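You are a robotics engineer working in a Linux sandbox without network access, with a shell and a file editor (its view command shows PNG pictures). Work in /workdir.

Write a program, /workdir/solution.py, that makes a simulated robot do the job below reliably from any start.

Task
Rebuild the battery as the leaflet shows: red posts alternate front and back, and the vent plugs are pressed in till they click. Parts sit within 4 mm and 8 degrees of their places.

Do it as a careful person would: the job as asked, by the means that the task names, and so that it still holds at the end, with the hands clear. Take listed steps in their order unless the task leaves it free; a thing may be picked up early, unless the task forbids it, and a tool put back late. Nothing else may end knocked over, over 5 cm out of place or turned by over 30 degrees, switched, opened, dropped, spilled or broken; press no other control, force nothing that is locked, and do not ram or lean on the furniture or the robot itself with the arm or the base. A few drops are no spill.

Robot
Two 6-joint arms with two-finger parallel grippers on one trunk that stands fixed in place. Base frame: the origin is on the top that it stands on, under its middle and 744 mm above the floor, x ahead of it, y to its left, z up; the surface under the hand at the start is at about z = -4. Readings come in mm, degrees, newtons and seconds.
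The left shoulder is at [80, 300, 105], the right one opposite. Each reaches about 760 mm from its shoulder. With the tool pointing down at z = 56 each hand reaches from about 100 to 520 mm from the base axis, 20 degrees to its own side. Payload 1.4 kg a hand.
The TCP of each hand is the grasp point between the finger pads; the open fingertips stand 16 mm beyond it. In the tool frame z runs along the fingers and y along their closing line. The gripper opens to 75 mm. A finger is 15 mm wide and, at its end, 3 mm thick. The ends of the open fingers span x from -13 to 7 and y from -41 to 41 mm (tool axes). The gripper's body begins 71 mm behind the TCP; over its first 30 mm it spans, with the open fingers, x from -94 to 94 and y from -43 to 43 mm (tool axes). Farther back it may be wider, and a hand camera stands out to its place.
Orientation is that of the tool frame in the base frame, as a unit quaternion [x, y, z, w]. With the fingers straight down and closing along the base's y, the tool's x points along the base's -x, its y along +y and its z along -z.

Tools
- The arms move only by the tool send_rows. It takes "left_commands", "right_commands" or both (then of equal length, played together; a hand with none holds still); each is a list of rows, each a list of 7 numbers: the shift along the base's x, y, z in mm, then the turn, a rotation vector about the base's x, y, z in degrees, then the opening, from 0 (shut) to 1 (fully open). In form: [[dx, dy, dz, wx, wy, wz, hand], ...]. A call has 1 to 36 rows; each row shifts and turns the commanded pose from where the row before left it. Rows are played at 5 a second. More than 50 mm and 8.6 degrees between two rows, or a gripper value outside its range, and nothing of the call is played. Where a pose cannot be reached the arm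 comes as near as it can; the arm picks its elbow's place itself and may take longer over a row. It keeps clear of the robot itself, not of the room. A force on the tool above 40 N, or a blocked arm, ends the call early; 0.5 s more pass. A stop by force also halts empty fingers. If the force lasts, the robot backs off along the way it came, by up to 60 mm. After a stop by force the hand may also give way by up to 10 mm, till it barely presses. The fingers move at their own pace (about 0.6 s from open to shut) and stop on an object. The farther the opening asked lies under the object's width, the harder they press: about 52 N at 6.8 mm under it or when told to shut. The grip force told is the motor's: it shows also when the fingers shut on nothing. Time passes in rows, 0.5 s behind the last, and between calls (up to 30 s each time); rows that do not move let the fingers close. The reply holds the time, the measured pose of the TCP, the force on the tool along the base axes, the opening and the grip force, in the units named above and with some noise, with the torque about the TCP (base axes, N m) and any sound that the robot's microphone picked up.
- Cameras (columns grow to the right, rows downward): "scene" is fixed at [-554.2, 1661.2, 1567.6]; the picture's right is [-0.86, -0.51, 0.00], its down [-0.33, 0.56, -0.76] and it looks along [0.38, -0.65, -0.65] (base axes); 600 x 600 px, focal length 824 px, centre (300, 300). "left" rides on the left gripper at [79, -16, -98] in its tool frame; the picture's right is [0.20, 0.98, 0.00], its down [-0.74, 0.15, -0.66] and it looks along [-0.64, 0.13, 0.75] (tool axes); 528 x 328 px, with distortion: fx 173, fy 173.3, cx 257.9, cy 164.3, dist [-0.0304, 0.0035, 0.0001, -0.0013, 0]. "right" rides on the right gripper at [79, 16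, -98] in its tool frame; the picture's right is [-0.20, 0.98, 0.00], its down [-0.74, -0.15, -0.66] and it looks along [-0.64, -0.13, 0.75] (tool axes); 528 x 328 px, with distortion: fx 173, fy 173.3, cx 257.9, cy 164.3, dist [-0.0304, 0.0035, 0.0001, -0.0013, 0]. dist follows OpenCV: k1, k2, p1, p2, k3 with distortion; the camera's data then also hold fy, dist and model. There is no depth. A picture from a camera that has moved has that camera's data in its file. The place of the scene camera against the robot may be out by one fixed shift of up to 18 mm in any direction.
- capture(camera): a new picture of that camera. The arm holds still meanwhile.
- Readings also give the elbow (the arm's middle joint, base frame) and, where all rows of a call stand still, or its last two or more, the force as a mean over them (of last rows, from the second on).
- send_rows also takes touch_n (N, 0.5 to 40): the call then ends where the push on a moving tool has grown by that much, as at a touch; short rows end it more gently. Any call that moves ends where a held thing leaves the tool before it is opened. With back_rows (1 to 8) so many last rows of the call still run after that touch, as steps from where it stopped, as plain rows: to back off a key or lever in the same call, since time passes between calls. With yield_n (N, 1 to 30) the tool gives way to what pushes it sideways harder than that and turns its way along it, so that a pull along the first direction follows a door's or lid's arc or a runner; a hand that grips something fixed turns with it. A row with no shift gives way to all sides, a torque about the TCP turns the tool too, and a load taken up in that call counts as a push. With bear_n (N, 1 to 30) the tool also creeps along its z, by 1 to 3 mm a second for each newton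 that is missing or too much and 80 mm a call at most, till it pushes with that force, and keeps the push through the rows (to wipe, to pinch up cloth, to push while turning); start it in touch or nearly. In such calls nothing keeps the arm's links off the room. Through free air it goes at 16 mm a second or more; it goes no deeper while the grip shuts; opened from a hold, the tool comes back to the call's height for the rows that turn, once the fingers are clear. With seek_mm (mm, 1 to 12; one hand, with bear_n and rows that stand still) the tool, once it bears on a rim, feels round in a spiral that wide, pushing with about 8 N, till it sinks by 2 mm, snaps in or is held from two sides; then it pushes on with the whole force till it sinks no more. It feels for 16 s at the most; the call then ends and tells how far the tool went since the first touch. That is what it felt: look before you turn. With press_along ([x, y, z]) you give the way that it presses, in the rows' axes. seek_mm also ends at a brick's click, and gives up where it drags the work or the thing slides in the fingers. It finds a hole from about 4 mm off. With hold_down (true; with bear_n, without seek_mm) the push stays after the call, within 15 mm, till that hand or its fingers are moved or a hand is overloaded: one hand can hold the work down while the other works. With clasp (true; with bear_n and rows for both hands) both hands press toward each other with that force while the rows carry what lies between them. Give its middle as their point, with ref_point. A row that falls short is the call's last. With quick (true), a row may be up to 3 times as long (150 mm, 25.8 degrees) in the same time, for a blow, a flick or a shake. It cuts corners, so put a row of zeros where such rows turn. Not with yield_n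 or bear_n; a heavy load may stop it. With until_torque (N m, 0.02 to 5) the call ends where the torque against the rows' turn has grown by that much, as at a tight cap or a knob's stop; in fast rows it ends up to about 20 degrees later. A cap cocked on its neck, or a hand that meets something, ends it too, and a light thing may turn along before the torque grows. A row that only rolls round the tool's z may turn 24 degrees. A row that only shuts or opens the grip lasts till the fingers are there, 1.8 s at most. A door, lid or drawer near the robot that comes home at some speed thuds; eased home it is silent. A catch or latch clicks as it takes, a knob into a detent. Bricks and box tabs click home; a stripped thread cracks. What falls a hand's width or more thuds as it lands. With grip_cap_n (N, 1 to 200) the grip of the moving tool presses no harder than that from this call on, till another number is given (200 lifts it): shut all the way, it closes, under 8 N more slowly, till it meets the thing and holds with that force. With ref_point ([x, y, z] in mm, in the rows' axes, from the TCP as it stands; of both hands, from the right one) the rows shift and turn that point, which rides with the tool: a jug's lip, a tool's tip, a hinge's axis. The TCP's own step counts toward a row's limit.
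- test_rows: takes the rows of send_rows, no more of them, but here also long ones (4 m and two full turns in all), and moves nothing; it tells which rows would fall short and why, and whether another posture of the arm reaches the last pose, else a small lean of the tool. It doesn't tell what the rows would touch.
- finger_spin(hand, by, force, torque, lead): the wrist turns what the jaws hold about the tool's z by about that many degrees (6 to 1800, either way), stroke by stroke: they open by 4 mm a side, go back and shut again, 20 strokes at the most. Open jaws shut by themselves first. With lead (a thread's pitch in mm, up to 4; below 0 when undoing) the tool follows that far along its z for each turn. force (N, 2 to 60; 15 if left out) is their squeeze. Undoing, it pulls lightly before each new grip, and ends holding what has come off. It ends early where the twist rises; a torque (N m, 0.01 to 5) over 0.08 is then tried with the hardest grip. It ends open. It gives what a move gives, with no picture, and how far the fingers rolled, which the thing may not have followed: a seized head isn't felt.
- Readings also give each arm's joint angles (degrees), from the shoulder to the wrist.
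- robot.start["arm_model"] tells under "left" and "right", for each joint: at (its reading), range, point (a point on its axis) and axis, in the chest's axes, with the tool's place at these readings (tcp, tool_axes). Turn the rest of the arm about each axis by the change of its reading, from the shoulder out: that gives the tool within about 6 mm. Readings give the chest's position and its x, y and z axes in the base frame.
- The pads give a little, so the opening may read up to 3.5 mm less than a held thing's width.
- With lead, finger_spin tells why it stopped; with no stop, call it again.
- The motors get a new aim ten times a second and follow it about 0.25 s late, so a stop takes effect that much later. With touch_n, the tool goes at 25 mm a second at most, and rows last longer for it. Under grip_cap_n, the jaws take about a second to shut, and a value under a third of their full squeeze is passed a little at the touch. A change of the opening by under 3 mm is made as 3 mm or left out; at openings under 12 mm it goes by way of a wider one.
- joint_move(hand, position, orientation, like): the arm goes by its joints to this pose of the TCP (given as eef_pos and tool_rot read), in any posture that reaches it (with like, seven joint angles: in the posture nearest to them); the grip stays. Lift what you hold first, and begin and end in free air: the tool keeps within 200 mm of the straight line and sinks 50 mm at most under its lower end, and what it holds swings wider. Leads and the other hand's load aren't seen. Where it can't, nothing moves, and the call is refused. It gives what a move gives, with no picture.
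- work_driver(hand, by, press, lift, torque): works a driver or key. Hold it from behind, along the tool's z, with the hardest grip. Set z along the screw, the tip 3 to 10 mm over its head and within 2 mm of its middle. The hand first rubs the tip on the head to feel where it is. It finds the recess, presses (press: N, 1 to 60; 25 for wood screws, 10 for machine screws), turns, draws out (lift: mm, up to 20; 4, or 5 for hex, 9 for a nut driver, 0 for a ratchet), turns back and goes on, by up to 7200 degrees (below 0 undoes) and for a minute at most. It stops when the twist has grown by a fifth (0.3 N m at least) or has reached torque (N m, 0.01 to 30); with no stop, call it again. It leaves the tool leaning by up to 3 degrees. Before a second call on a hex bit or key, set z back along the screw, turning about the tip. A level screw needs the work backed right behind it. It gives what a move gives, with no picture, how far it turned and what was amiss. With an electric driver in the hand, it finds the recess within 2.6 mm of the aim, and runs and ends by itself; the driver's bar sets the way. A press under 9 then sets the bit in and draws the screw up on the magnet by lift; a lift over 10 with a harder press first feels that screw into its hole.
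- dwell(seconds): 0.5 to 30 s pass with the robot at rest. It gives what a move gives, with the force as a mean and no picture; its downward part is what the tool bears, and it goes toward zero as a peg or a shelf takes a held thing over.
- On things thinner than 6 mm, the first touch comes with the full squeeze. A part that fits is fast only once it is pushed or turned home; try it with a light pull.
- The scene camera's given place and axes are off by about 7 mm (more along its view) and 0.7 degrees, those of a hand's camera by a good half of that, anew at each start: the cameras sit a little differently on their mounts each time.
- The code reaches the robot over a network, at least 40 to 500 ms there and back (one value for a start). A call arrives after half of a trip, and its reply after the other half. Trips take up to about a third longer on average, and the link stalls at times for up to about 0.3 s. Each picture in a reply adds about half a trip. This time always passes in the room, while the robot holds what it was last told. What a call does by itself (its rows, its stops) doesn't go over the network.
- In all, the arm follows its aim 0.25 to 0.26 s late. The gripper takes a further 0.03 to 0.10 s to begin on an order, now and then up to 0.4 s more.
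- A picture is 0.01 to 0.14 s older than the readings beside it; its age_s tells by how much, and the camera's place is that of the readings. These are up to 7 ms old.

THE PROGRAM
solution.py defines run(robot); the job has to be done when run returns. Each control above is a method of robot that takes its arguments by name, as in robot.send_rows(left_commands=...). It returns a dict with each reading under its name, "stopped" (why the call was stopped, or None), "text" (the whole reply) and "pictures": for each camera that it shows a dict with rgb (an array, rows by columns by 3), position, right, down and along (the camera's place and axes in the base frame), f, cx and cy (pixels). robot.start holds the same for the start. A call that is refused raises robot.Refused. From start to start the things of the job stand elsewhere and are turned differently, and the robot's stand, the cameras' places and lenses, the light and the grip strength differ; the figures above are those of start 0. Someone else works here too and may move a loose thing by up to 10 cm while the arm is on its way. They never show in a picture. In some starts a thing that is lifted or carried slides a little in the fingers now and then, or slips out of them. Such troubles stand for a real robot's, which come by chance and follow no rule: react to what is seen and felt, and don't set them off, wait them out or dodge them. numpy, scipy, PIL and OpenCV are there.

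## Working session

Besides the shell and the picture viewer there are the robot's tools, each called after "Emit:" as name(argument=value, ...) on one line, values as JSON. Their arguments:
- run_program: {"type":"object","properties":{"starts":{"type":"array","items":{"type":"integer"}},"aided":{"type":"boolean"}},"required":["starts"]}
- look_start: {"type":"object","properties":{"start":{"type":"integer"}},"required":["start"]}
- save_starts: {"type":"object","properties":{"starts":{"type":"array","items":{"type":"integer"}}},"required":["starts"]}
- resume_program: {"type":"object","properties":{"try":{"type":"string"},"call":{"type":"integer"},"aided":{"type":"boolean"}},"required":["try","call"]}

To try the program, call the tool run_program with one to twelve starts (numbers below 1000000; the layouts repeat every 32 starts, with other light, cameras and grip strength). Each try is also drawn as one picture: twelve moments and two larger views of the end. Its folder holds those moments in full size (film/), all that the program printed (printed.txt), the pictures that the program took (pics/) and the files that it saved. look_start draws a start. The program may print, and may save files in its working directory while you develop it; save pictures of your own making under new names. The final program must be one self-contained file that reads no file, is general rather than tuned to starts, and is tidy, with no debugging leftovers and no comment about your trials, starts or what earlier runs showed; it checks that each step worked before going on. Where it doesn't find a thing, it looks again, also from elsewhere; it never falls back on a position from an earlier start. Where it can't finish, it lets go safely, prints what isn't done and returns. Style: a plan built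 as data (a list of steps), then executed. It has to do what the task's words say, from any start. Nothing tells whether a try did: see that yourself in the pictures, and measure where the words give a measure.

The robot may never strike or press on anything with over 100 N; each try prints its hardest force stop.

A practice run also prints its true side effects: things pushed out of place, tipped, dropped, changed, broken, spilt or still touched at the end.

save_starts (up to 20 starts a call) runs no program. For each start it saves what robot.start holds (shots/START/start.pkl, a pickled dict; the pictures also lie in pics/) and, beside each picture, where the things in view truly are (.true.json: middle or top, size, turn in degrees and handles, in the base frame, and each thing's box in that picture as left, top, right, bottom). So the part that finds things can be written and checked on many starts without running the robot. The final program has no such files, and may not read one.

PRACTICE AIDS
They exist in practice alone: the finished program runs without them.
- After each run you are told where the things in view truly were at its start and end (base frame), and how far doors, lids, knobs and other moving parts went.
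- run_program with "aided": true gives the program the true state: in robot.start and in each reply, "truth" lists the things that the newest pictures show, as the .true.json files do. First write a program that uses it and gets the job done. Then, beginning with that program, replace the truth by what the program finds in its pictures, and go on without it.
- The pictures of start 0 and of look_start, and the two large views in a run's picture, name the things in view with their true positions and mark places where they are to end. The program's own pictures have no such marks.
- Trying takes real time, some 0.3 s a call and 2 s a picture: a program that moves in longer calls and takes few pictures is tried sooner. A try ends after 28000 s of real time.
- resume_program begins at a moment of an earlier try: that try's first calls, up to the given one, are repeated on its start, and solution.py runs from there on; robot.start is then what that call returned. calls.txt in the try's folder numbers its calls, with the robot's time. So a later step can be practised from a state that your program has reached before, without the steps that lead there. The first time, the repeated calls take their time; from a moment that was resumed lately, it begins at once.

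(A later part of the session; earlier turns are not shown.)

```bash
cd /workdir/dev; cat src/d_arm.py src/e_fit.py
```

```text
# --------------------------------------------------------------------------------------------------
# The arms
# --------------------------------------------------------------------------------------------------

# Cross sections of a finger from its tip to its root: z, x of its back, x of its front, thickness.
FINGER = np.array([[14.0, -6.0, 6.5, 2.5], [-15.0, -35.0, 7.5, 7.0], [-39.0, -60.0, 7.5, 17.0],
                   [-54.0, -95.0, 7.5, 23.5], [-72.0, -95.0, 8.0, 23.5]])
LINK_RADIUS = 48.0
DEAD_BAND = np.array([0.35, 0.65, 0.55, 0.5, 0.45, 0.35])   # degrees by which friction holds a joint back
STIFFNESS = np.array([1.4, 1.8, 1.4, 0.17, 0.17, 0.17])     # N m for each degree that a joint lags


def gripper_shape(opening):
    """The gripper's body and fingers in tool axes, as far as they hide things."""
    shape = Shape(0.0)
    shape.wedge(np.array([(x, y, z) for x in (-95.0, 9.0) for y in (-50.0, 50.0) for z in (-67.0, -130.0)]))
    for side in (-1.0, 1.0):
        sections = [[(x, side * (opening / 2 + y), z) for x in (back, front) for y in (0.0, thickness)]
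                    for z, back, front, thickness in FINGER]
        for near, far in zip(sections, sections[1:]):
            shape.wedge(np.array(near + far))
    return shape


def link_balls(hand, joints):
    """Centres of balls of LINK_RADIUS that cover the arm from its shoulder to its wrist."""
    points, axes, _ = arm_chain(hand, joints)
    shoulder, elbow, knuckle, wrist = (points[..., k, None, :] for k in (1, 2, 3, 4))
    crook = elbow + 55.0 * unit(np.cross(knuckle - elbow, axes[..., 1, None, :]))
    shares = np.linspace(0.0, 1.0, 8)[:, None]
    return np.concatenate([shoulder + shares * (elbow - shoulder), crook + shares * (knuckle - crook),
                           (knuckle + wrist) / 2, wrist, wrist + 48.0 * axes[..., 4, None, :]], -2)


class Mishap(Exception):
    """Something did not go as planned."""


class Arm:
    """One arm with its camera. Paths are lists of the joint readings wanted, one for each row."""

    def __init__(self, robot, hand):
        self.robot, self.hand = robot, hand
        self.calibration = Calibration(hand, robot.start)
        self.opening, self.load, self.held, self.bias = FULL_OPENING, 0.0, np.eye(4), np.zeros(6)
        self.light, self.clicked = np.log([110.0, 110.0, 110.0]), False
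        self.note(robot.start)
        self.aim, self.command, self.adrift = self.joints, forward(hand, self.joints), False

    def note(self, reply):
        hand = self.hand
        told = pose(Rotation.from_quat(reply[hand + "_tool_rot"]).as_matrix(), reply[hand + "_eef_pos"])
        self.joints, self.width = inverse(hand, told), reply[hand + "_grip_width"]
        self.holding = self.width > 4.0 and reply[hand + "_grip_force"] > 10.0
        self.clicked |= any(sound in reply.get("text", "") for sound in ("snap", "click"))
        if reply.get("stopped"):
            self.aim, self.command, self.adrift = self.joints, told, True

    def tool_at(self, joints):
        return self.calibration.true_tool(joints, self.load)

    @property
    def tool(self):
        return self.tool_at(self.joints)

    @property
    def target(self):
        return self.tool_at(self.aim)

    @property
    def miss(self):
        return difference(self.target, self.tool)

    def joints_for(self, tool):
        return self.calibration.reading_for(tool, self.load)

    def eased(self, tools):
        """These poses (n x 4 x 4), each tilted outward as far as it takes for the arm to reach it."""
        outward = np.hstack([0 * tools[:, :3, 3], unit(np.cross(tools[:, :3, 3] - arm_base(self.hand), UP))])
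        for _ in range(5):
            tools = nudged(tools, 7.0 * outward * (joint_margin(self.joints_for(tools)) < 2.0)[:, None])
        return tools

    def leaning(self, joints, newtons):
        """How far beyond these readings the soft joints must be sent to push the held part up so hard."""
        points, axes, tool = arm_chain(self.hand, joints)
        return 0.001 * newtons * np.cross(axes, apply(tool, self.held[None, :3, 3]) - points)[..., 2] / STIFFNESS

    def rows_along(self, path):
        sent = np.clip(path + self.bias + self.leaning(path, 9.81 * self.load), JOINT_LOW - 2.0, JOINT_HIGH + 2.0)
        commands = forward(self.hand, sent)
        steps = difference(commands, np.concatenate([[self.command], commands[:-1]]))
        pieces = np.maximum(norm(steps[:, :3]) / 49.0, norm(steps[:, 3:]) / 8.4).astype(int) + 1
        self.aim, self.command = path[-1], commands[-1]
        return np.repeat(steps / pieces[:, None], pieces, 0)

    def play(self, path, **options):
        play_together({self: np.asarray(path)}, **options)

    def line(self, tool, stride):
        """The path straight to a pose, as far as the arm reaches, in steps of at most stride mm."""
        step = difference(tool, self.target)
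        count = int(max(norm(step[:3]), 4.0 * norm(step[3:])) / stride) + 1
        return reachable(self.aim, self.joints_for(nudged(self.target, np.outer(np.arange(1, count + 1) / count, step))))

    def creep(self, tool, stride):
        """Goes straight to a pose while a tremor keeps the joints' friction from bending the way."""
        path = self.line(tool, stride)
        sizes = np.append(np.ones(len(path)), [1.5, 1.3, 1.0, 0.7, 0.0])
        self.play(np.vstack([path, [path[-1]] * 5]) + tremor(sizes))

    def settle(self, tool, tolerance):
        """Comes to rest at a pose in free air: a fading tremor, and what is still missed goes into the bias."""
        path = self.line(tool, 25.0)
        for gain in (0.7, 0.5, 0.4):
            self.play(np.vstack([path, path[-1] + tremor([2.0, 1.7, 1.4, 1.1, 0.85, 0.6, 0.0])]))
            path, miss = path[-1:], self.miss
            trace('   settle', miss, self.aim - self.joints)  #DEV
            if max(norm(miss[:3] * [1, 1, 0.6]), 0.8 * norm(miss[3:])) < tolerance:
                break
            self.bias = np.clip(self.bias + gain * (self.aim - self.joints), -2.0, 2.0)

    def grip(self, opening, newtons=200.0):
        self.opening = opening
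        self.play([self.aim] * 2, grip_cap_n=newtons)

    def press(self, newtons):
        """Pushes the held part straight down, by degrees up to this force, and eases off at a click."""
        rest = self.aim
        for force in np.linspace(0.0, newtons, round(newtons / 6.0) + 1)[1:]:
            self.play(rest + self.leaning(rest, -force) + tremor([1.0, 1.0, 0.0]))
            trace('   press', force, difference(self.tool, self.tool_at(rest)), self.robot.last[self.hand + '_wrist_force'], self.clicked)  #DEV
            if self.clicked:
                break
        self.play(np.linspace(self.aim, rest, 4)[1:])

    def regain_command(self):
        """After a stop the robot's own aim is unknown; a move to a full pose sets it anew."""
        if self.adrift:
            self.adrift, self.aim, self.command = False, self.joints, forward(self.hand, self.joints)
            self.note(self.robot.joint_move(hand=self.hand, position=self.command[:3, 3].tolist(),
                                            orientation=Rotation.from_matrix(self.command[:3, :3]).as_quat().tolist()))


def reachable(start, path):
    """The path up to where it jumps or leaves the arm's reach."""
    path = np.vstack([start, path])
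    path = path[np.logical_and.accumulate(np.abs(np.diff(path, axis=0, prepend=path[:1])).max(1) < 30.0)]
    return path[1:] if len(path) > 1 else path


def tremor(sizes):
    """Joint offsets that alternate from row to row, in units of the play that friction leaves."""
    return np.outer((-1.0) ** np.arange(len(sizes), 0, -1) * sizes, DEAD_BAND * [1, 1, -1, 1, 1, 1])


def play_together(paths, **options):
    """Takes the arms along their paths."""
    robot, steps = next(iter(paths)).robot, {arm: arm.rows_along(path) for arm, path in paths.items()}
    rows = {arm: np.zeros((max(map(len, steps.values())), 7)) for arm in paths}
    for arm, table in rows.items():
        table[:len(steps[arm]), :6], table[:, 6] = steps[arm], min(arm.opening / FULL_OPENING, 1.0)
    for first in range(0, len(table), 36):
        commands = {arm.hand + "_commands": table[first:first + 36].tolist() for arm, table in rows.items()}
        reply = robot.send_rows(**commands, **options)
        for arm in paths:
            arm.note(reply)
        if reply["stopped"]:
            raise Mishap(reply["stopped"])


def joint_line(start, end, stride=40.0):
    """Joint readings from start (left out) to end, in steps of at most stride mm at the tool."""
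    shares = np.linspace(0.0, 1.0, 41)
    tools = forward("left", start + shares[:, None] * (end - start))
    steps = difference(tools[1:], tools[:-1])
    way = np.cumsum(np.append(0.0, np.maximum(norm(steps[:, :3]), 5.8 * norm(steps[:, 3:])) + 1e-6))
    marks = np.linspace(0.0, way[-1], int(way[-1] / stride) + 2)[1:]
    return start + np.interp(marks, way, shares)[:, None] * (end - start)


def mask_robot(view, tool, opening, balls):
    """Marks the pixels of the view that its own gripper, or an arm's balls, may cover."""
    height, width = view.clear.shape
    rays = view.rays(np.mgrid[1.5:width:4, 1.5:height:4].T.reshape(-1, 2))
    centres = balls - view.pose[:3, 3]
    covered = (rays @ centres.T > np.sqrt(np.maximum(norm(centres) ** 2 - LINK_RADIUS ** 2, 1.0))).any(1)
    covered = cv2.resize(covered.reshape(-1, len(range(2, width, 4))).astype(np.uint8), (width, height))
    for corners in gripper_shape(opening).hulls:
        cv2.fillConvexPoly(covered, cv2.convexHull(np.round(view.project(apply(tool, corners))).astype(np.int32)), 1)
    view.clear = 1 - cv2.dilate(covered, np.ones((5, 5)))

# --------------------------------------------------------------------------------------------------
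# Fitting shapes to pictures
# --------------------------------------------------------------------------------------------------


@dataclass(eq=False)
class Thing:
    shape: Shape
    pose: np.ndarray
    score: float = 0.0
    failures: list = field(default_factory=list)

    @property
    def place(self):
        return self.pose[:3, 3]


def in_sight(view, points, things):
    """Which points (base frame) show in the view, given the things that may stand in the way."""
    eye = view.pose[:3, 3]
    shown = sample(view.clear, view.project(points), cv2.INTER_NEAREST) > 0
    sight, depth = unit(points - eye), norm(points - eye)
    for thing in things:
        centre = thing.place - eye
        along = np.clip(sight @ centre, 0.0, depth)
        near = np.flatnonzero(shown & (norm(sight * along[:, None] - centre) < thing.shape.radius + 1.0))
        if len(near):
            local = apply(inv(thing.pose), np.vstack([eye, points[near]]))
            shown[near] = ~thing.shape.hides(local[0], local[1:])
    return shown


def silhouette(view, things):
    """The pixels that the things cover."""
    covered = np.zeros_like(view.clear)
    for thing in things:
        for corners in thing.shape.hulls:
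            corners = apply(thing.pose, corners)
            if ((corners - view.pose[:3, 3]) @ view.pose[:3, 2]).min() > 5.0:
                cv2.fillConvexPoly(covered, cv2.convexHull(np.round(view.project(corners)).astype(np.int32)), 1)
    return cv2.dilate(covered, np.ones((3, 3)))


def edge_clues(view, thing, others, spread, limit):
    """For the thing's visible edge points: how they move across the edge (px) with its pose, and the
    offsets and strengths of the likeliest edges that the picture shows near each."""
    points, tangents, outward, colours, darker = thing.shape.outline(apply(inv(thing.pose), [view.pose[:3, 3]])[0])
    rot = thing.pose[:3, :3]
    points = apply(thing.pose, points)
    pick = np.flatnonzero(in_sight(view, points, [thing, *others]))
    pick = pick[np.unique(np.linspace(0, len(pick) - 1, min(limit, len(pick))).astype(int))]
    if len(pick) < 4:
        return None
    points, colours, darker = points[pick], colours[pick], darker[pick]
    steps = np.stack([0 * points, tangents[pick] @ rot.T, unit(outward[pick]) @ rot.T, *(0 * points + a for a in np.eye(3))])
    moved = view.project(points + 0.1 * steps)
    pixels, moved = moved[0], 10.0 * (moved[1:] - moved[0])
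    along = unit(moved[0])
    across = along[:, ::-1] * [1, -1]
    across *= np.where(np.sum(across * moved[1], 1) < 0, -1, 1)[:, None]
    by_shift = np.sum(moved[2:] * across, 2).T
    slopes = np.hstack([by_shift, np.radians(np.cross(points - thing.place, by_shift))])

    reaches = np.clip(2.5 * norm(slopes @ spread), 2.0, 24.0) + 2.0
    reach = np.percentile(reaches, 95)
    pitch = 0.5 if reach < 9.0 else 1.0
    offsets = np.arange(-round(reach / pitch), round(reach / pitch) + 1) * pitch
    lines = pixels[:, None] + offsets[:, None] * across[:, None]
    profile = np.mean([sample(view.rgb, lines + side * along[:, None]) for side in (-0.8, 0.0, 0.8)], 0, np.float32)
    change = ndimage.gaussian_filter1d(profile, 0.55 / pitch, axis=1, order=1, mode="nearest") / pitch
    lighter = change.mean(2)
    steepness = np.sqrt(lighter ** 2 + 1.5 * np.sum((change - lighter[..., None]) ** 2, 2))
    before, here, after = steepness[:, :-2], steepness[:, 1:-1], steepness[:, 2:]
    peak = (here > before) & (here >= after) & (sample(view.clear, lines[:, 1:-1], cv2.INTER_NEAREST) > 0)
    row, column = np.nonzero(peak)
    inside = profile[row, np.maximum(column + 1 - round(1.5 / pitch), 0)]
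    match = colour_classes(inside, view.light)[np.arange(len(row)), colours[row]]
    contrast = (here[peak] / (1.5 + 0.03 * profile[row, column + 1].mean(1))) ** 2
    strength = np.zeros_like(here)
    strength[peak] = (contrast / (1.0 + contrast) * (0.25 + 0.75 * match)
                      * np.where(darker[row] * lighter[row, column + 1] > 0, 0.3, 1.0))
    places = offsets[1:-1] + pitch * np.clip(0.5 * (before - after) / np.minimum(before + after - 2 * here, -1e-6), -1, 1)
    best = np.argsort(-strength / (1.0 + 0.6 * (places / reaches[:, None]) ** 2), axis=1)[:, :5]
    weight = np.minimum(norm(moved[0]) / norm(by_shift), 1.0)
    return slopes, np.take_along_axis(places, best, 1), np.take_along_axis(strength, best, 1), weight


def fit(thing, views, spread, others=(), limit=450):
    """The thing moved to where its edges best meet those in the views, with the share that does as score.

    spread holds the standard deviations of its pose: six in base axes, or the columns of a matrix."""
    spread = np.diag(spread) if np.ndim(spread) == 1 else spread
    found, state = Thing(thing.shape, thing.pose), np.zeros(spread.shape[1])
    chance = np.random.default_rng(0)
    for share, draws in ((1.0, 500), (0.3, 100), (0.0, 1)):
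        clues = [edge_clues(view, found, others, share * spread, max(60, limit // len(views))) for view in views]
        if not any(clues):
            return Thing(thing.shape, thing.pose)
        slopes, places, strengths, weights = (np.concatenate(c).astype(np.float32) for c in zip(*filter(None, clues)))
        slopes = slopes @ spread.astype(np.float32)
        places, strengths = (places + (slopes @ state)[:, None]).T[:, None].astype(np.float32), strengths.T[:, None]
        weights *= min(1.0, 60.0 / weights.sum())

        def agreement(states, blur):
            misses = places - (states @ slopes.T).astype(np.float32)
            return strengths * np.exp(np.maximum(-0.5 * (misses / np.float32(blur)) ** 2, -30.0))

        def merit(states, blur):
            return agreement(states, blur).max(0) @ weights - 0.3 * np.sum(states ** 2, 1)

        blur = float(np.clip(0.45 * share * np.median(norm(slopes)), 0.8, 3.0))
        states = state + share * chance.normal(size=(draws, len(state))) * np.linspace(0, 1.7, draws)[:, None] ** 0.5
        states = states[np.argsort(-merit(states, blur))[:10]]
        for blur in np.geomspace(blur, 0.6, 9):
            votes = agreement(states, blur)
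            aims = np.sum(votes ** 2 * places, 0) / (np.sum(votes ** 2, 0) + 1e-12)
            pulls = (votes.max(0) * weights / blur ** 2)[:, None, :] * slopes.T
            states = np.linalg.solve(pulls @ slopes + 0.6 * np.eye(len(state)), pulls @ aims[..., None])[..., 0]
        state = states[np.argmax(merit(states, 0.8))]
        found = Thing(thing.shape, nudged(thing.pose, spread @ state),
                      float(agreement(state[None], 0.9).max(0)[0] @ weights / weights.sum()))
    return found


def search(thing, views, spread, others=(), good=0.62, starts=8):
    """Like fit, but tried again from poses round about until the score is good, and polished."""
    spread = np.diag(spread) if np.ndim(spread) == 1 else spread
    best, chance = fit(thing, views, spread, others), np.random.default_rng(1)
    for k in range(starts):
        if best.score < good:
            start = nudged(thing.pose, spread @ chance.normal(size=spread.shape[1]) * (0.6 + 0.15 * k))
            best = max(best, fit(Thing(thing.shape, start), views, spread, others), key=lambda each: each.score)
    return max(best, fit(best, views, 0.5 * spread, others), key=lambda each: each.score - 0.03 * (each is best))


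def colour_match(thing, views, others=()):
    """The share of the thing's visible skin that has the right colour, each colour weighing alike."""
    skin = thing.shape.skin
    points, normals = apply(thing.pose, skin[:, :3]), skin[:, 3:6] @ thing.pose[:3, :3].T
    colours, right, seen = skin[:, 6].astype(int), np.zeros(8), np.zeros(8)
    for view in views:
        facing = np.sum(unit(view.pose[:3, 3] - points) * normals, 1)
        pick = np.flatnonzero(facing > 0.15)
        pick = pick[in_sight(view, points[pick], [thing, *others])]
        classes = colour_classes(sample(view.rgb, view.project(points[pick])), view.light)
        right += np.bincount(colours[pick], facing[pick] * classes[np.arange(len(pick)), colours[pick]], 8)
        seen += np.bincount(colours[pick], facing[pick], 8)
    return float(np.sum(right / np.sqrt(seen + 1e-6)) / max(np.sqrt(seen).sum(), 1.0))
```

```bash
cd /workdir/dev; cat src/f_scene.py src/g_world.py src/i_steps.py
```

```text
# --------------------------------------------------------------------------------------------------
# Finding the parts and the obstacles
# --------------------------------------------------------------------------------------------------


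class Votes:
    """For each small cube of space over an area: the share of the views that show each colour there."""

    CELL, REACH = 3.0, 450.0

    def __init__(self, views, area, top, known=()):
        self.corner = np.append(area[0], self.CELL / 2)
        self.size = np.append(np.ceil((area[1] - area[0]) / self.CELL), top / self.CELL).astype(int)
        packed = np.zeros(self.size[::-1], np.uint64)
        for view in views[-85:]:
            self._add(view, view.clear & ~silhouette(view, known), packed)
        self.percent = packed[..., None].view(np.uint8)
        self.seen = self.percent[..., ANY] // 3
        for layer in self.percent:
            layer[:] = 100.0 * layer / np.maximum(layer[..., ANY:], 9)
            layer[..., ANY] -= np.minimum(layer[..., GREEN] + layer[..., WOOD], layer[..., ANY])
        self.places = np.mgrid[:self.size[0], :self.size[1]].T * self.CELL + area[0]
        bare = ndimage.binary_opening(self.percent[1, ..., GREEN] + self.percent[1, ..., WOOD] > 55, iterations=2)
        in_reach = np.min([norm(self.places - arm_base(hand)[:2]) for hand in SIDE], 0) < 780.0
        self.worth_a_look = (ndimage.distance_transform_edt(~bare) * self.CELL < 90.0) & in_reach
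        self.floor = np.zeros(bare.shape)
        for case in (thing for thing in known if thing.shape is CASE):
            local = (self.places - case.place[:2]) @ case.pose[:2, :2]
            self.floor[(np.abs(local) < CASE.high[:2]).all(-1)] = CASE_HEIGHT + 5.0

    def _add(self, view, clear, packed):
        """Adds up to three votes a colour; the eight counts of a cube are the bytes of one number."""
        height, width = view.clear.shape
        lens = np.array([[view.focal[0], 0, width / 2 + 12], [0, view.focal[1], height / 2], [0, 0, 1]])
        camera = lens @ inv(view.pose)[:3]
        u, v = np.meshgrid(np.arange(width + 24.0), np.arange(height))
        rays = np.stack([u, v, 1 + 0 * u], -1) @ inv(camera[:, :3]).T
        pixels = view.project(view.pose[:3, 3] + rays).astype(np.float32)
        classes = colour_classes(cv2.remap(view.rgb, pixels, None, cv2.INTER_LINEAR), view.light)
        classes[..., GREY] *= 1.0 - np.maximum(classes[..., WHITE], 0.6 * classes[..., BLACK])
        classes[..., ANY] = 1.0
        usable = cv2.remap(clear, pixels, None, cv2.INTER_NEAREST) * (rays[..., 2] < -0.1)
        ballots = np.ascontiguousarray((3 * classes + 0.5).astype(np.uint8) * usable[..., None]).view(np.float64)
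        low, high = (np.clip(self.index(view.pose[:3, 3] + way), 0, self.size) for way in (-self.REACH, self.REACH))
        for level in range(min(self.size[2], self.index(view.pose[:3, 3])[2] - 5) if (high > low).all() else 0):
            origin = np.append(self.corner + self.CELL * np.array([low[0], low[1], level]), 1.0)
            packed[level, low[1]:high[1], low[0]:high[0]] += cv2.warpPerspective(
                ballots, np.column_stack([self.CELL * camera[:, :2], camera @ origin]), (high - low)[:2].tolist(),
                flags=cv2.INTER_NEAREST | cv2.WARP_INVERSE_MAP).view(np.uint64)

    def index(self, points):
        return np.round((points - self.corner) / self.CELL).astype(int)

    def cubes(self, points):
        return np.clip(self.index(points), 0, self.size - 1) @ self.percent.strides[2::-1]

    def blobs(self, colour, width, top, least):
        """Places, clearest first, where a patch of the colour about so wide stands out below the top."""
        cells = 2 * round(width / self.CELL / 2) - 1
        share = self.percent[:round((top + self.floor.max()) / self.CELL), :, :, colour].astype(np.int16)
        contrast = np.array([cv2.blur(layer, (cells, cells)) - cv2.blur(layer, (3 * cells + 4,) * 2) for layer in 10 * share])
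        contrast = ndimage.uniform_filter1d(contrast, 3, axis=0)
        peaks = (contrast == ndimage.maximum_filter(contrast, (9, cells + 2, cells + 2))) & (contrast > 1000 * least)
        heights = self.CELL * np.arange(len(peaks))[:, None, None]
        peaks &= self.worth_a_look & (heights >= self.floor) & (heights < self.floor + top)
        found = []
        for place in (np.argwhere(peaks)[:, ::-1] * self.CELL + self.corner)[np.argsort(-contrast[peaks])]:
            if all(norm(place - other) > 0.8 * width for other in found):
                found.append(place)
        return found

    def likeness(self, shape, poses, probes):
        """How well, at each pose, the colours end where the shape's skin is."""
        colours = np.where(probes[:, 6] == BLACK, ANY, probes[:, 6]).astype(int)
        points, normals = apply(poses, probes[:, :3]), probes[:, 3:6] @ poses[:, :3, :3].transpose(0, 2, 1)
        weights = ramp(normals[..., 2], -0.7, -0.3) / np.bincount(colours)[colours] ** 0.8
        inside, outside = self.cubes(points - 1.5 * normals), self.cubes(points + 5.0 * normals)
        percent = self.percent.ravel()
        contrast = 0.01 * percent[inside + colours] - 0.003 * percent[outside + colours] - 0.004 * percent[outside + ANY]
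        column, row, _ = np.clip(self.index(poses[:, :3, 3]), 0, self.size - 1).T
        lowest = points[..., 2].min(1) - self.floor[row, column]
        return np.sum(contrast * weights, 1) / weights.sum(1) - 0.03 * np.maximum(np.abs(lowest - 9.0) - 10.0, 0.0)


@dataclass(frozen=True)
class Kind:
    """A kind of part: a mark by which it is spotted, and the ways in which it can rest."""
    name: str
    count: int
    colour: int
    mark: tuple
    mark_width: float
    mark_top: float
    rests: tuple
    lean: float


STANDING, ON_FACE, ON_SIDE = (np.eye(3),), tuple(turn(1, [90.0, -90.0])), tuple(turn(0, [90.0, -90.0]))
ANY_WAY_UP = tuple(turn(0, [0.0, 180.0, 90.0, 50.0, 135.0]))
KINDS = {
    CASE: Kind("case", 1, BLACK, (0.0, 0.0, 0.0), 70.0, 100.0, STANDING, 0.0),
    LID: Kind("lid", 1, GREY, (0.0, 0.0, -3.0), 70.0, 45.0, STANDING, 5.0),
    PACK: Kind("plate pack", 6, RED, (0.0, POST_OFFSET, 19.0), 12.0, 105.0, STANDING + ON_FACE + ON_SIDE, 12.0),
    PLUG: Kind("vent plug", 6, YELLOW, (0.0, 0.0, 3.0), 14.0, 60.0, ANY_WAY_UP, 6.0),
    COVER: Kind("plus cover", 1, RED, (0.0, 0.0, 0.0), 14.0, 60.0, ANY_WAY_UP, 6.0),
    LINK: Kind("link", 5, GREY, (0.0, 0.0, 0.0), 12.0, 30.0, STANDING + ON_SIDE[:1], 4.0),
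}


def likely_poses(votes, shape, mark_place):
    """For each way of resting, the pose with its mark near this place that suits the votes best."""
    kind, chance = KINDS[shape], np.random.default_rng(0)
    rarity = np.bincount(shape.skin[:, 6].astype(int))[shape.skin[:, 6].astype(int)] ** -0.6
    probes = shape.skin[chance.choice(len(rarity), min(len(rarity), 130), False, rarity / rarity.sum())]
    spread = np.array([0.3 * kind.mark_width] * 2 + [4.0, kind.lean, kind.lean, 12.0])
    if shape is CASE:
        spread[2], mark_place = 0.0, np.append(mark_place[:2], CASE_HEIGHT)
    found = []
    for rest in kind.rests:
        marks = pose(turn(2, np.arange(0.0, 360.0, 10.0)) @ rest, mark_place)
        for scale in (1.0, 1.0, 0.7, 0.45, 0.25, 0.12):
            marks = np.vstack([marks, nudged(marks[np.arange(100) % len(marks)], scale * spread * chance.normal(size=(100, 6)))])
            poses = marks @ shift(*-np.array(kind.mark))
            scores = votes.likeness(shape, poses, probes)
            marks = marks[np.argsort(-scores)[:round(10 * scale)]]
            if scores.max() < 0.15 and shape is not CASE:
                break
        found.append(Thing(shape, poses[np.argmax(scores)], scores.max()))
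    return found


def nearest_views(views, place, count, things=()):
    """The nearest views that show the place, from as different directions as may be."""
    views = [view for view in views if in_sight(view, place[None], things)[0]]
    sights = np.array([view.pose[:3, 3] - place for view in views]).reshape(-1, 3)
    cost, chosen = norm(sights), []
    for _ in range(min(count, len(views))):
        best = np.argmin(cost)
        chosen.append(views[best])
        cost = cost + 150.0 * ramp(-angle_between(unit(sights), unit(sights[best])), -25.0, 0.0)
        cost[best] = np.inf
    return chosen


def refined(thing, views, others, doubt=1.0):
    """The thing fitted to the views, coarsely and then finely, and scored by its edges and colours."""
    lean = KINDS[thing.shape].lean
    spread = np.array([3.0, 3.0, 3.0 + 0.04 * thing.shape.radius, 0.6 * lean, 0.6 * lean, 6.0])
    if thing.shape is CASE:
        spread[2:5] = 0.01
    for share in (doubt, 0.5):
        thing = fit(thing, views, share * spread, others)
    sunk = -apply(thing.pose, thing.shape.skin[:, :3])[:, 2].min()
    thing.score *= min(1.0, 0.3 + colour_match(thing, views, others)) * (1.0 - 0.3 * ramp(sunk, 1.5, 6.0))
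    return thing


def upended(thing):
    """The same plug or cover, the other way up."""
    middle = shift(z=4.2 * (thing.shape is PLUG))
    return Thing(thing.shape, thing.pose @ middle @ pose(turn(0, 180.0)) @ inv(middle), thing.score)


def hollowness(cover, views, others):
    """How surely the cover's lower end looks open (above 0) or closed: whether its middle is darker than its rim."""
    spokes, evidence = turn(2, np.arange(0.0, 360.0, 30.0))[..., 0], 0.0
    points = apply(cover.pose, np.vstack([2.5 * spokes, 7.0 * spokes]) - 10.6 * UP)
    for view in views:
        sight = view.pose[:3, 3] - points[0]
        if unit(sight) @ -cover.pose[:3, 2] > 0.3 and in_sight(view, points, others).all():
            middle, rim = np.median(np.log(sample(view.rgb, view.project(points))[:, 0] + 6.0).reshape(2, -1), 1)
            evidence += (rim - middle - 0.1) * (sight @ cover.pose[:3, 2] / norm(sight) ** 2) ** 2
    return evidence


def right_way_up(thing, views, others):
    """A plug or cover as fitted, or upended if that suits the views better."""
    if thing.shape is COVER:
        return max(thing, upended(thing), key=lambda cover: hollowness(cover, views, others))
    if thing.shape is PLUG:
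        other = refined(upended(thing), views, others, 0.5)
        return other if other.score > refined(thing, views, others, 0.5).score + 0.04 else thing
    return thing


def overlap(a, b):
    """Whether one thing's middle lies in the other."""
    return any(one.shape.distance(apply(inv(one.pose), [other.place]))[0] < 4.0 for one, other in ((a, b), (b, a)))


def find_parts(votes, views, shape, count, known):
    """Up to count parts of this shape that the views show, the surest first, apart from the known things."""
    kind = KINDS[shape]
    guesses = [likely_poses(votes, shape, place) for place in votes.blobs(kind.colour, kind.mark_width, kind.mark_top, 0.2)[:120]]
    guesses = sorted((guess for each in guesses for guess in each if guess.score > max(g.score for g in each) - 0.15),
                     key=lambda guess: -guess.score)
    tried, found, spots = [], [], 0
    for guess in guesses:
        alike = [other for other in tried if norm(other.place - guess.place) < 0.6 * shape.radius]
        if len(alike) >= 5 or (not alike and spots >= count + 4) or any(overlap(guess, other) for other in known):
            continue
        spots += not alike
        tried.append(guess)
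        found.append(refined(guess, nearest_views(views, guess.place, 8, known), known))
        found[-1].lk = guess.score  #DEV
    kept = []
    for thing in sorted(found, key=lambda thing: -thing.score):
        if thing.score > 0.3 and not any(overlap(thing, other) for other in known + kept):
            kept.append(right_way_up(thing, nearest_views(views, thing.place, 12, known), known))
    return kept[:count + 2]


def wall_behind(votes):
    """The direction in which the wall lies, and how far off: the bench's far edge."""
    bench = ndimage.binary_opening(votes.percent[0, ..., GREEN] > 55, iterations=3)
    edge = votes.places[bench & ~np.roll(bench, -1, 1)]
    ways = turn(2, np.arange(-25.0, 25.1, 0.25))[:, :2, 0]
    counts = np.array([np.histogram(edge @ way, np.arange(640.0, 820.0, 2.0))[0] for way in ways], float)
    best, step = np.unravel_index(np.argmax(ndimage.gaussian_filter1d(counts, 1.0)), counts.shape)
    return ways[best], 642.0 + 2.0 * step


def leaflet_heights(votes):
    """The height of the wall and of the leaflets that lean back before it, at each of the votes' places."""
    backward, far = wall_behind(votes)
    axes = np.array([backward, [-backward[1], backward[0]]])
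    first = np.array([far - 264.0, -1200.0])
    grid = np.moveaxis(np.mgrid[:100, :800], 0, -1) * votes.CELL + first
    bare = np.uint8(votes.percent[0, ..., GREEN] + votes.percent[0, ..., WOOD] > 25)
    cubes = (grid @ axes - votes.corner[:2]) / votes.CELL
    solid = 1 - sample(cv2.medianBlur(bare, 3), cubes, cv2.INTER_NEAREST)
    solid[:22] &= sample(votes.seen[0], cubes[:22], cv2.INTER_NEAREST) >= 2
    solid[32:] = ndimage.binary_closing(solid[45:80].mean(0) > 0.7, np.ones(9))
    solid = cv2.morphologyEx(cv2.morphologyEx(solid, cv2.MORPH_OPEN, np.ones((3, 9))), cv2.MORPH_CLOSE, np.ones((25, 1)))
    solid = cv2.morphologyEx(solid, cv2.MORPH_OPEN, np.ones((41, 41)))
    heights = np.float32(np.minimum(2.2 * votes.CELL * np.cumsum(solid, 0), 290.0))
    local = (votes.places @ axes.T - first) / votes.CELL
    return np.where(votes.places @ backward > far + 5.0, 999.0, sample(heights, local[..., ::-1], cv2.INTER_NEAREST))


def obstacle_heights(votes):
    """The height of everything but the known parts, at each of the votes' places."""
    heights, rising = np.zeros(votes.places.shape[:2], np.float32), True
    for level, (percent, seen) in enumerate(zip(votes.percent, votes.seen)):
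        bare = 0.01 * percent[..., GREEN] + 0.01 * percent[..., WOOD] * (level > 1)
        rising = rising & (bare * seen < np.maximum(1.4, 0.22 * seen)) & (seen >= 2)
        heights += votes.CELL * rising
    heights, leaflets = ndimage.grey_opening(heights, (2, 2)), leaflet_heights(votes)
    heights[ndimage.binary_dilation(leaflets > 0)] = 0.0
    heights[(votes.places[..., 0] < 60.0) & (norm(votes.places) > 60.0)] = 0.0
    # Seen from above, a small flat thing looks like a mound: it is only as high as it is near its rim.
    labels = ndimage.label(heights > 12.0)[0]
    rim = ndimage.distance_transform_cdt(labels > 0) == 3
    for thing in (labels == label for label in np.unique(labels[rim])):
        if thing.sum() < 1500 and votes.percent[2, ..., RED][thing].mean() < 25:
            heights[thing] = np.minimum(heights[thing], np.percentile(heights[rim & thing], 25))
    wood = ndimage.binary_opening((votes.percent[2, ..., WOOD] > 60) & (leaflets == 0))
    pieces = ndimage.label(wood)[0]
    heights[wood & (np.bincount(pieces.ravel())[pieces] < 150)] = 13.0
    for hand in SIDE:
        plate = np.abs(votes.places - arm_base(hand)[:2]) < [48.0, 114.0]
        heights[plate.all(-1) & (votes.percent[0, ..., GREEN] < 30)] = 20.0
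        heights[norm(votes.places - arm_base(hand)[:2]) < 36.0] = 75.0
    heights[norm(votes.places - [-12.0, 0.0]) < 36.0] = 999.0
    return np.maximum(heights, leaflets)


class World:
    """What is on the bench: the known things and the distance to everything else."""

    FAR, SQUEEZE = 72.0, 7.0

    def __init__(self, things, heights):
        self.things, self.heights = things, heights
        cell, back = Votes.CELL, round(self.FAR / Votes.CELL)
        self.field, squares = np.zeros((125,) + heights.shape, np.int8), []
        for level, layer in enumerate(self.field):
            solid = heights >= cell * max(level, 1)
            outside, inside = (cell * cv2.distanceTransform(np.uint8(each), cv2.DIST_L2, 5) - 1.5 for each in (~solid, solid))
            squares = [np.clip(outside, 0.0, self.FAR) ** 2] + squares[:back]
            nearest = np.min([each + (cell * down) ** 2 for down, each in enumerate(squares)], 0)
            layer[:] = np.where(solid, -np.minimum(np.minimum(inside, heights - cell * level), self.FAR), np.sqrt(nearest))

    def distance(self, points):
        cubes = np.round((points - np.append(AREA[0], 0.0)) / Votes.CELL).astype(int)
        return self.field.ravel()[np.clip(cubes, 0, np.array(self.field.shape[::-1]) - 1) @ self.field.strides[::-1]]

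    def room(self, points, wanted, without=()):
        """For each set of points (n x m x 3): the least by which they have more room than wanted (up to 10 mm)."""
        room = np.minimum(np.minimum(self.distance(points) - wanted, 4.0 * (points[..., 2] - wanted)), 10.0).min(1)
        low, high = (points - wanted[:, None]).min(1), (points + wanted[:, None]).max(1)
        for thing in self.things:
            shape = thing.shape
            near = np.flatnonzero((norm(np.clip(thing.place, low, high) - thing.place) < shape.radius + room) & (room > -self.SQUEEZE))
            if len(near) and thing not in without:
                local = apply(inv(thing.pose), points[near])
                boxed = norm(local - np.clip(local, shape.low, shape.high))
                which, point = np.nonzero(boxed - wanted < room[near, None])
                if len(which):
                    distance = np.maximum(shape.distance(local[which, point]), np.where(boxed > 0, boxed, -9.0)[which, point])
                    np.minimum.at(room, near[which], distance - wanted[point])
        return room


def lattice(low, high, spacing):
    """Points on the surface of a box."""
    steps = [np.linspace(a, b, int(np.ceil(abs(b - a) / spacing)) + 1) for a, b in zip(low, high)]
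    points = np.stack(np.meshgrid(*steps), -1).reshape(-1, 3)
    return points[(np.isclose(points, low) | np.isclose(points, high)).any(1)]


def gripper_hull(opening):
    """Points on the gripper in tool axes, each with the room that it needs (n x 4)."""
    pieces = []
    for z in (14.0, 10.0, 5.0, 0.0, -7.0, -15.0, -24.0, -34.0, -44.0, -54.0):
        back, front, thickness = (np.interp(-z, -FINGER[:, 0], FINGER[:, k]) for k in (1, 2, 3))
        ring = lattice((back, opening / 2, z), (front, opening / 2 + thickness, z), 8.0 - 0.25 * z)
        pieces += [(ring * [1, side, 1], 1.8 - 0.07 * z) for side in (-1, 1)]
    pieces += [(lattice((-87, -34, -76), (0, 34, -76), 18.0), 16.0), (lattice((-82, -10, -98), (-82, 10, -98), 20.0), 20.0),
               (lattice((-44, 0, -150), (-44, 0, -110), 20.0), 36.0), (lattice((0, 0, -120), (60, 0, -120), 20.0), 22.0),
               (lattice((86, -17, -110), (86, 17, -110), 20.0), 27.0)]
    return np.vstack([np.column_stack([points, np.full(len(points), room)]) for points, room in pieces])


# --------------------------------------------------------------------------------------------------
# The plan
# --------------------------------------------------------------------------------------------------


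@dataclass(eq=False)
class Step:
    """One part to fit: its seat in the case's axes, how deep it enters there, and whether it must click."""
    name: str
    shape: Shape
    seat: np.ndarray
    entry: float
    clicks: bool = False


def build_plan():
    """The leaflet's steps. Cell 1 is at the plus end and has its red post in front."""
    plan = [Step(f"plate pack of cell {k + 1}", PACK, pose(turn(2, 180.0 * (k + 1)), (x, 0.0, -PACK_DEPTH)), 85.0)
            for k, x in enumerate(CELLS)]
    plan.append(Step("lid", LID, shift(z=8.0), 26.0))
    plan += [Step(f"link of cells {k + 1} and {k + 2}", LINK, shift(x + PITCH / 2, POST_OFFSET * (-1) ** k, 15.5), 15.5)
             for k, x in enumerate(CELLS[:-1])]
    plan += [Step(f"vent plug of cell {k + 1}", PLUG, shift(x, 0.0, 22.0), 9.2, True) for k, x in enumerate(CELLS)]
    plan.append(Step("plus terminal cover", COVER, shift(CELLS[0], -POST_OFFSET, 20.5), 15.5))
    return plan
```

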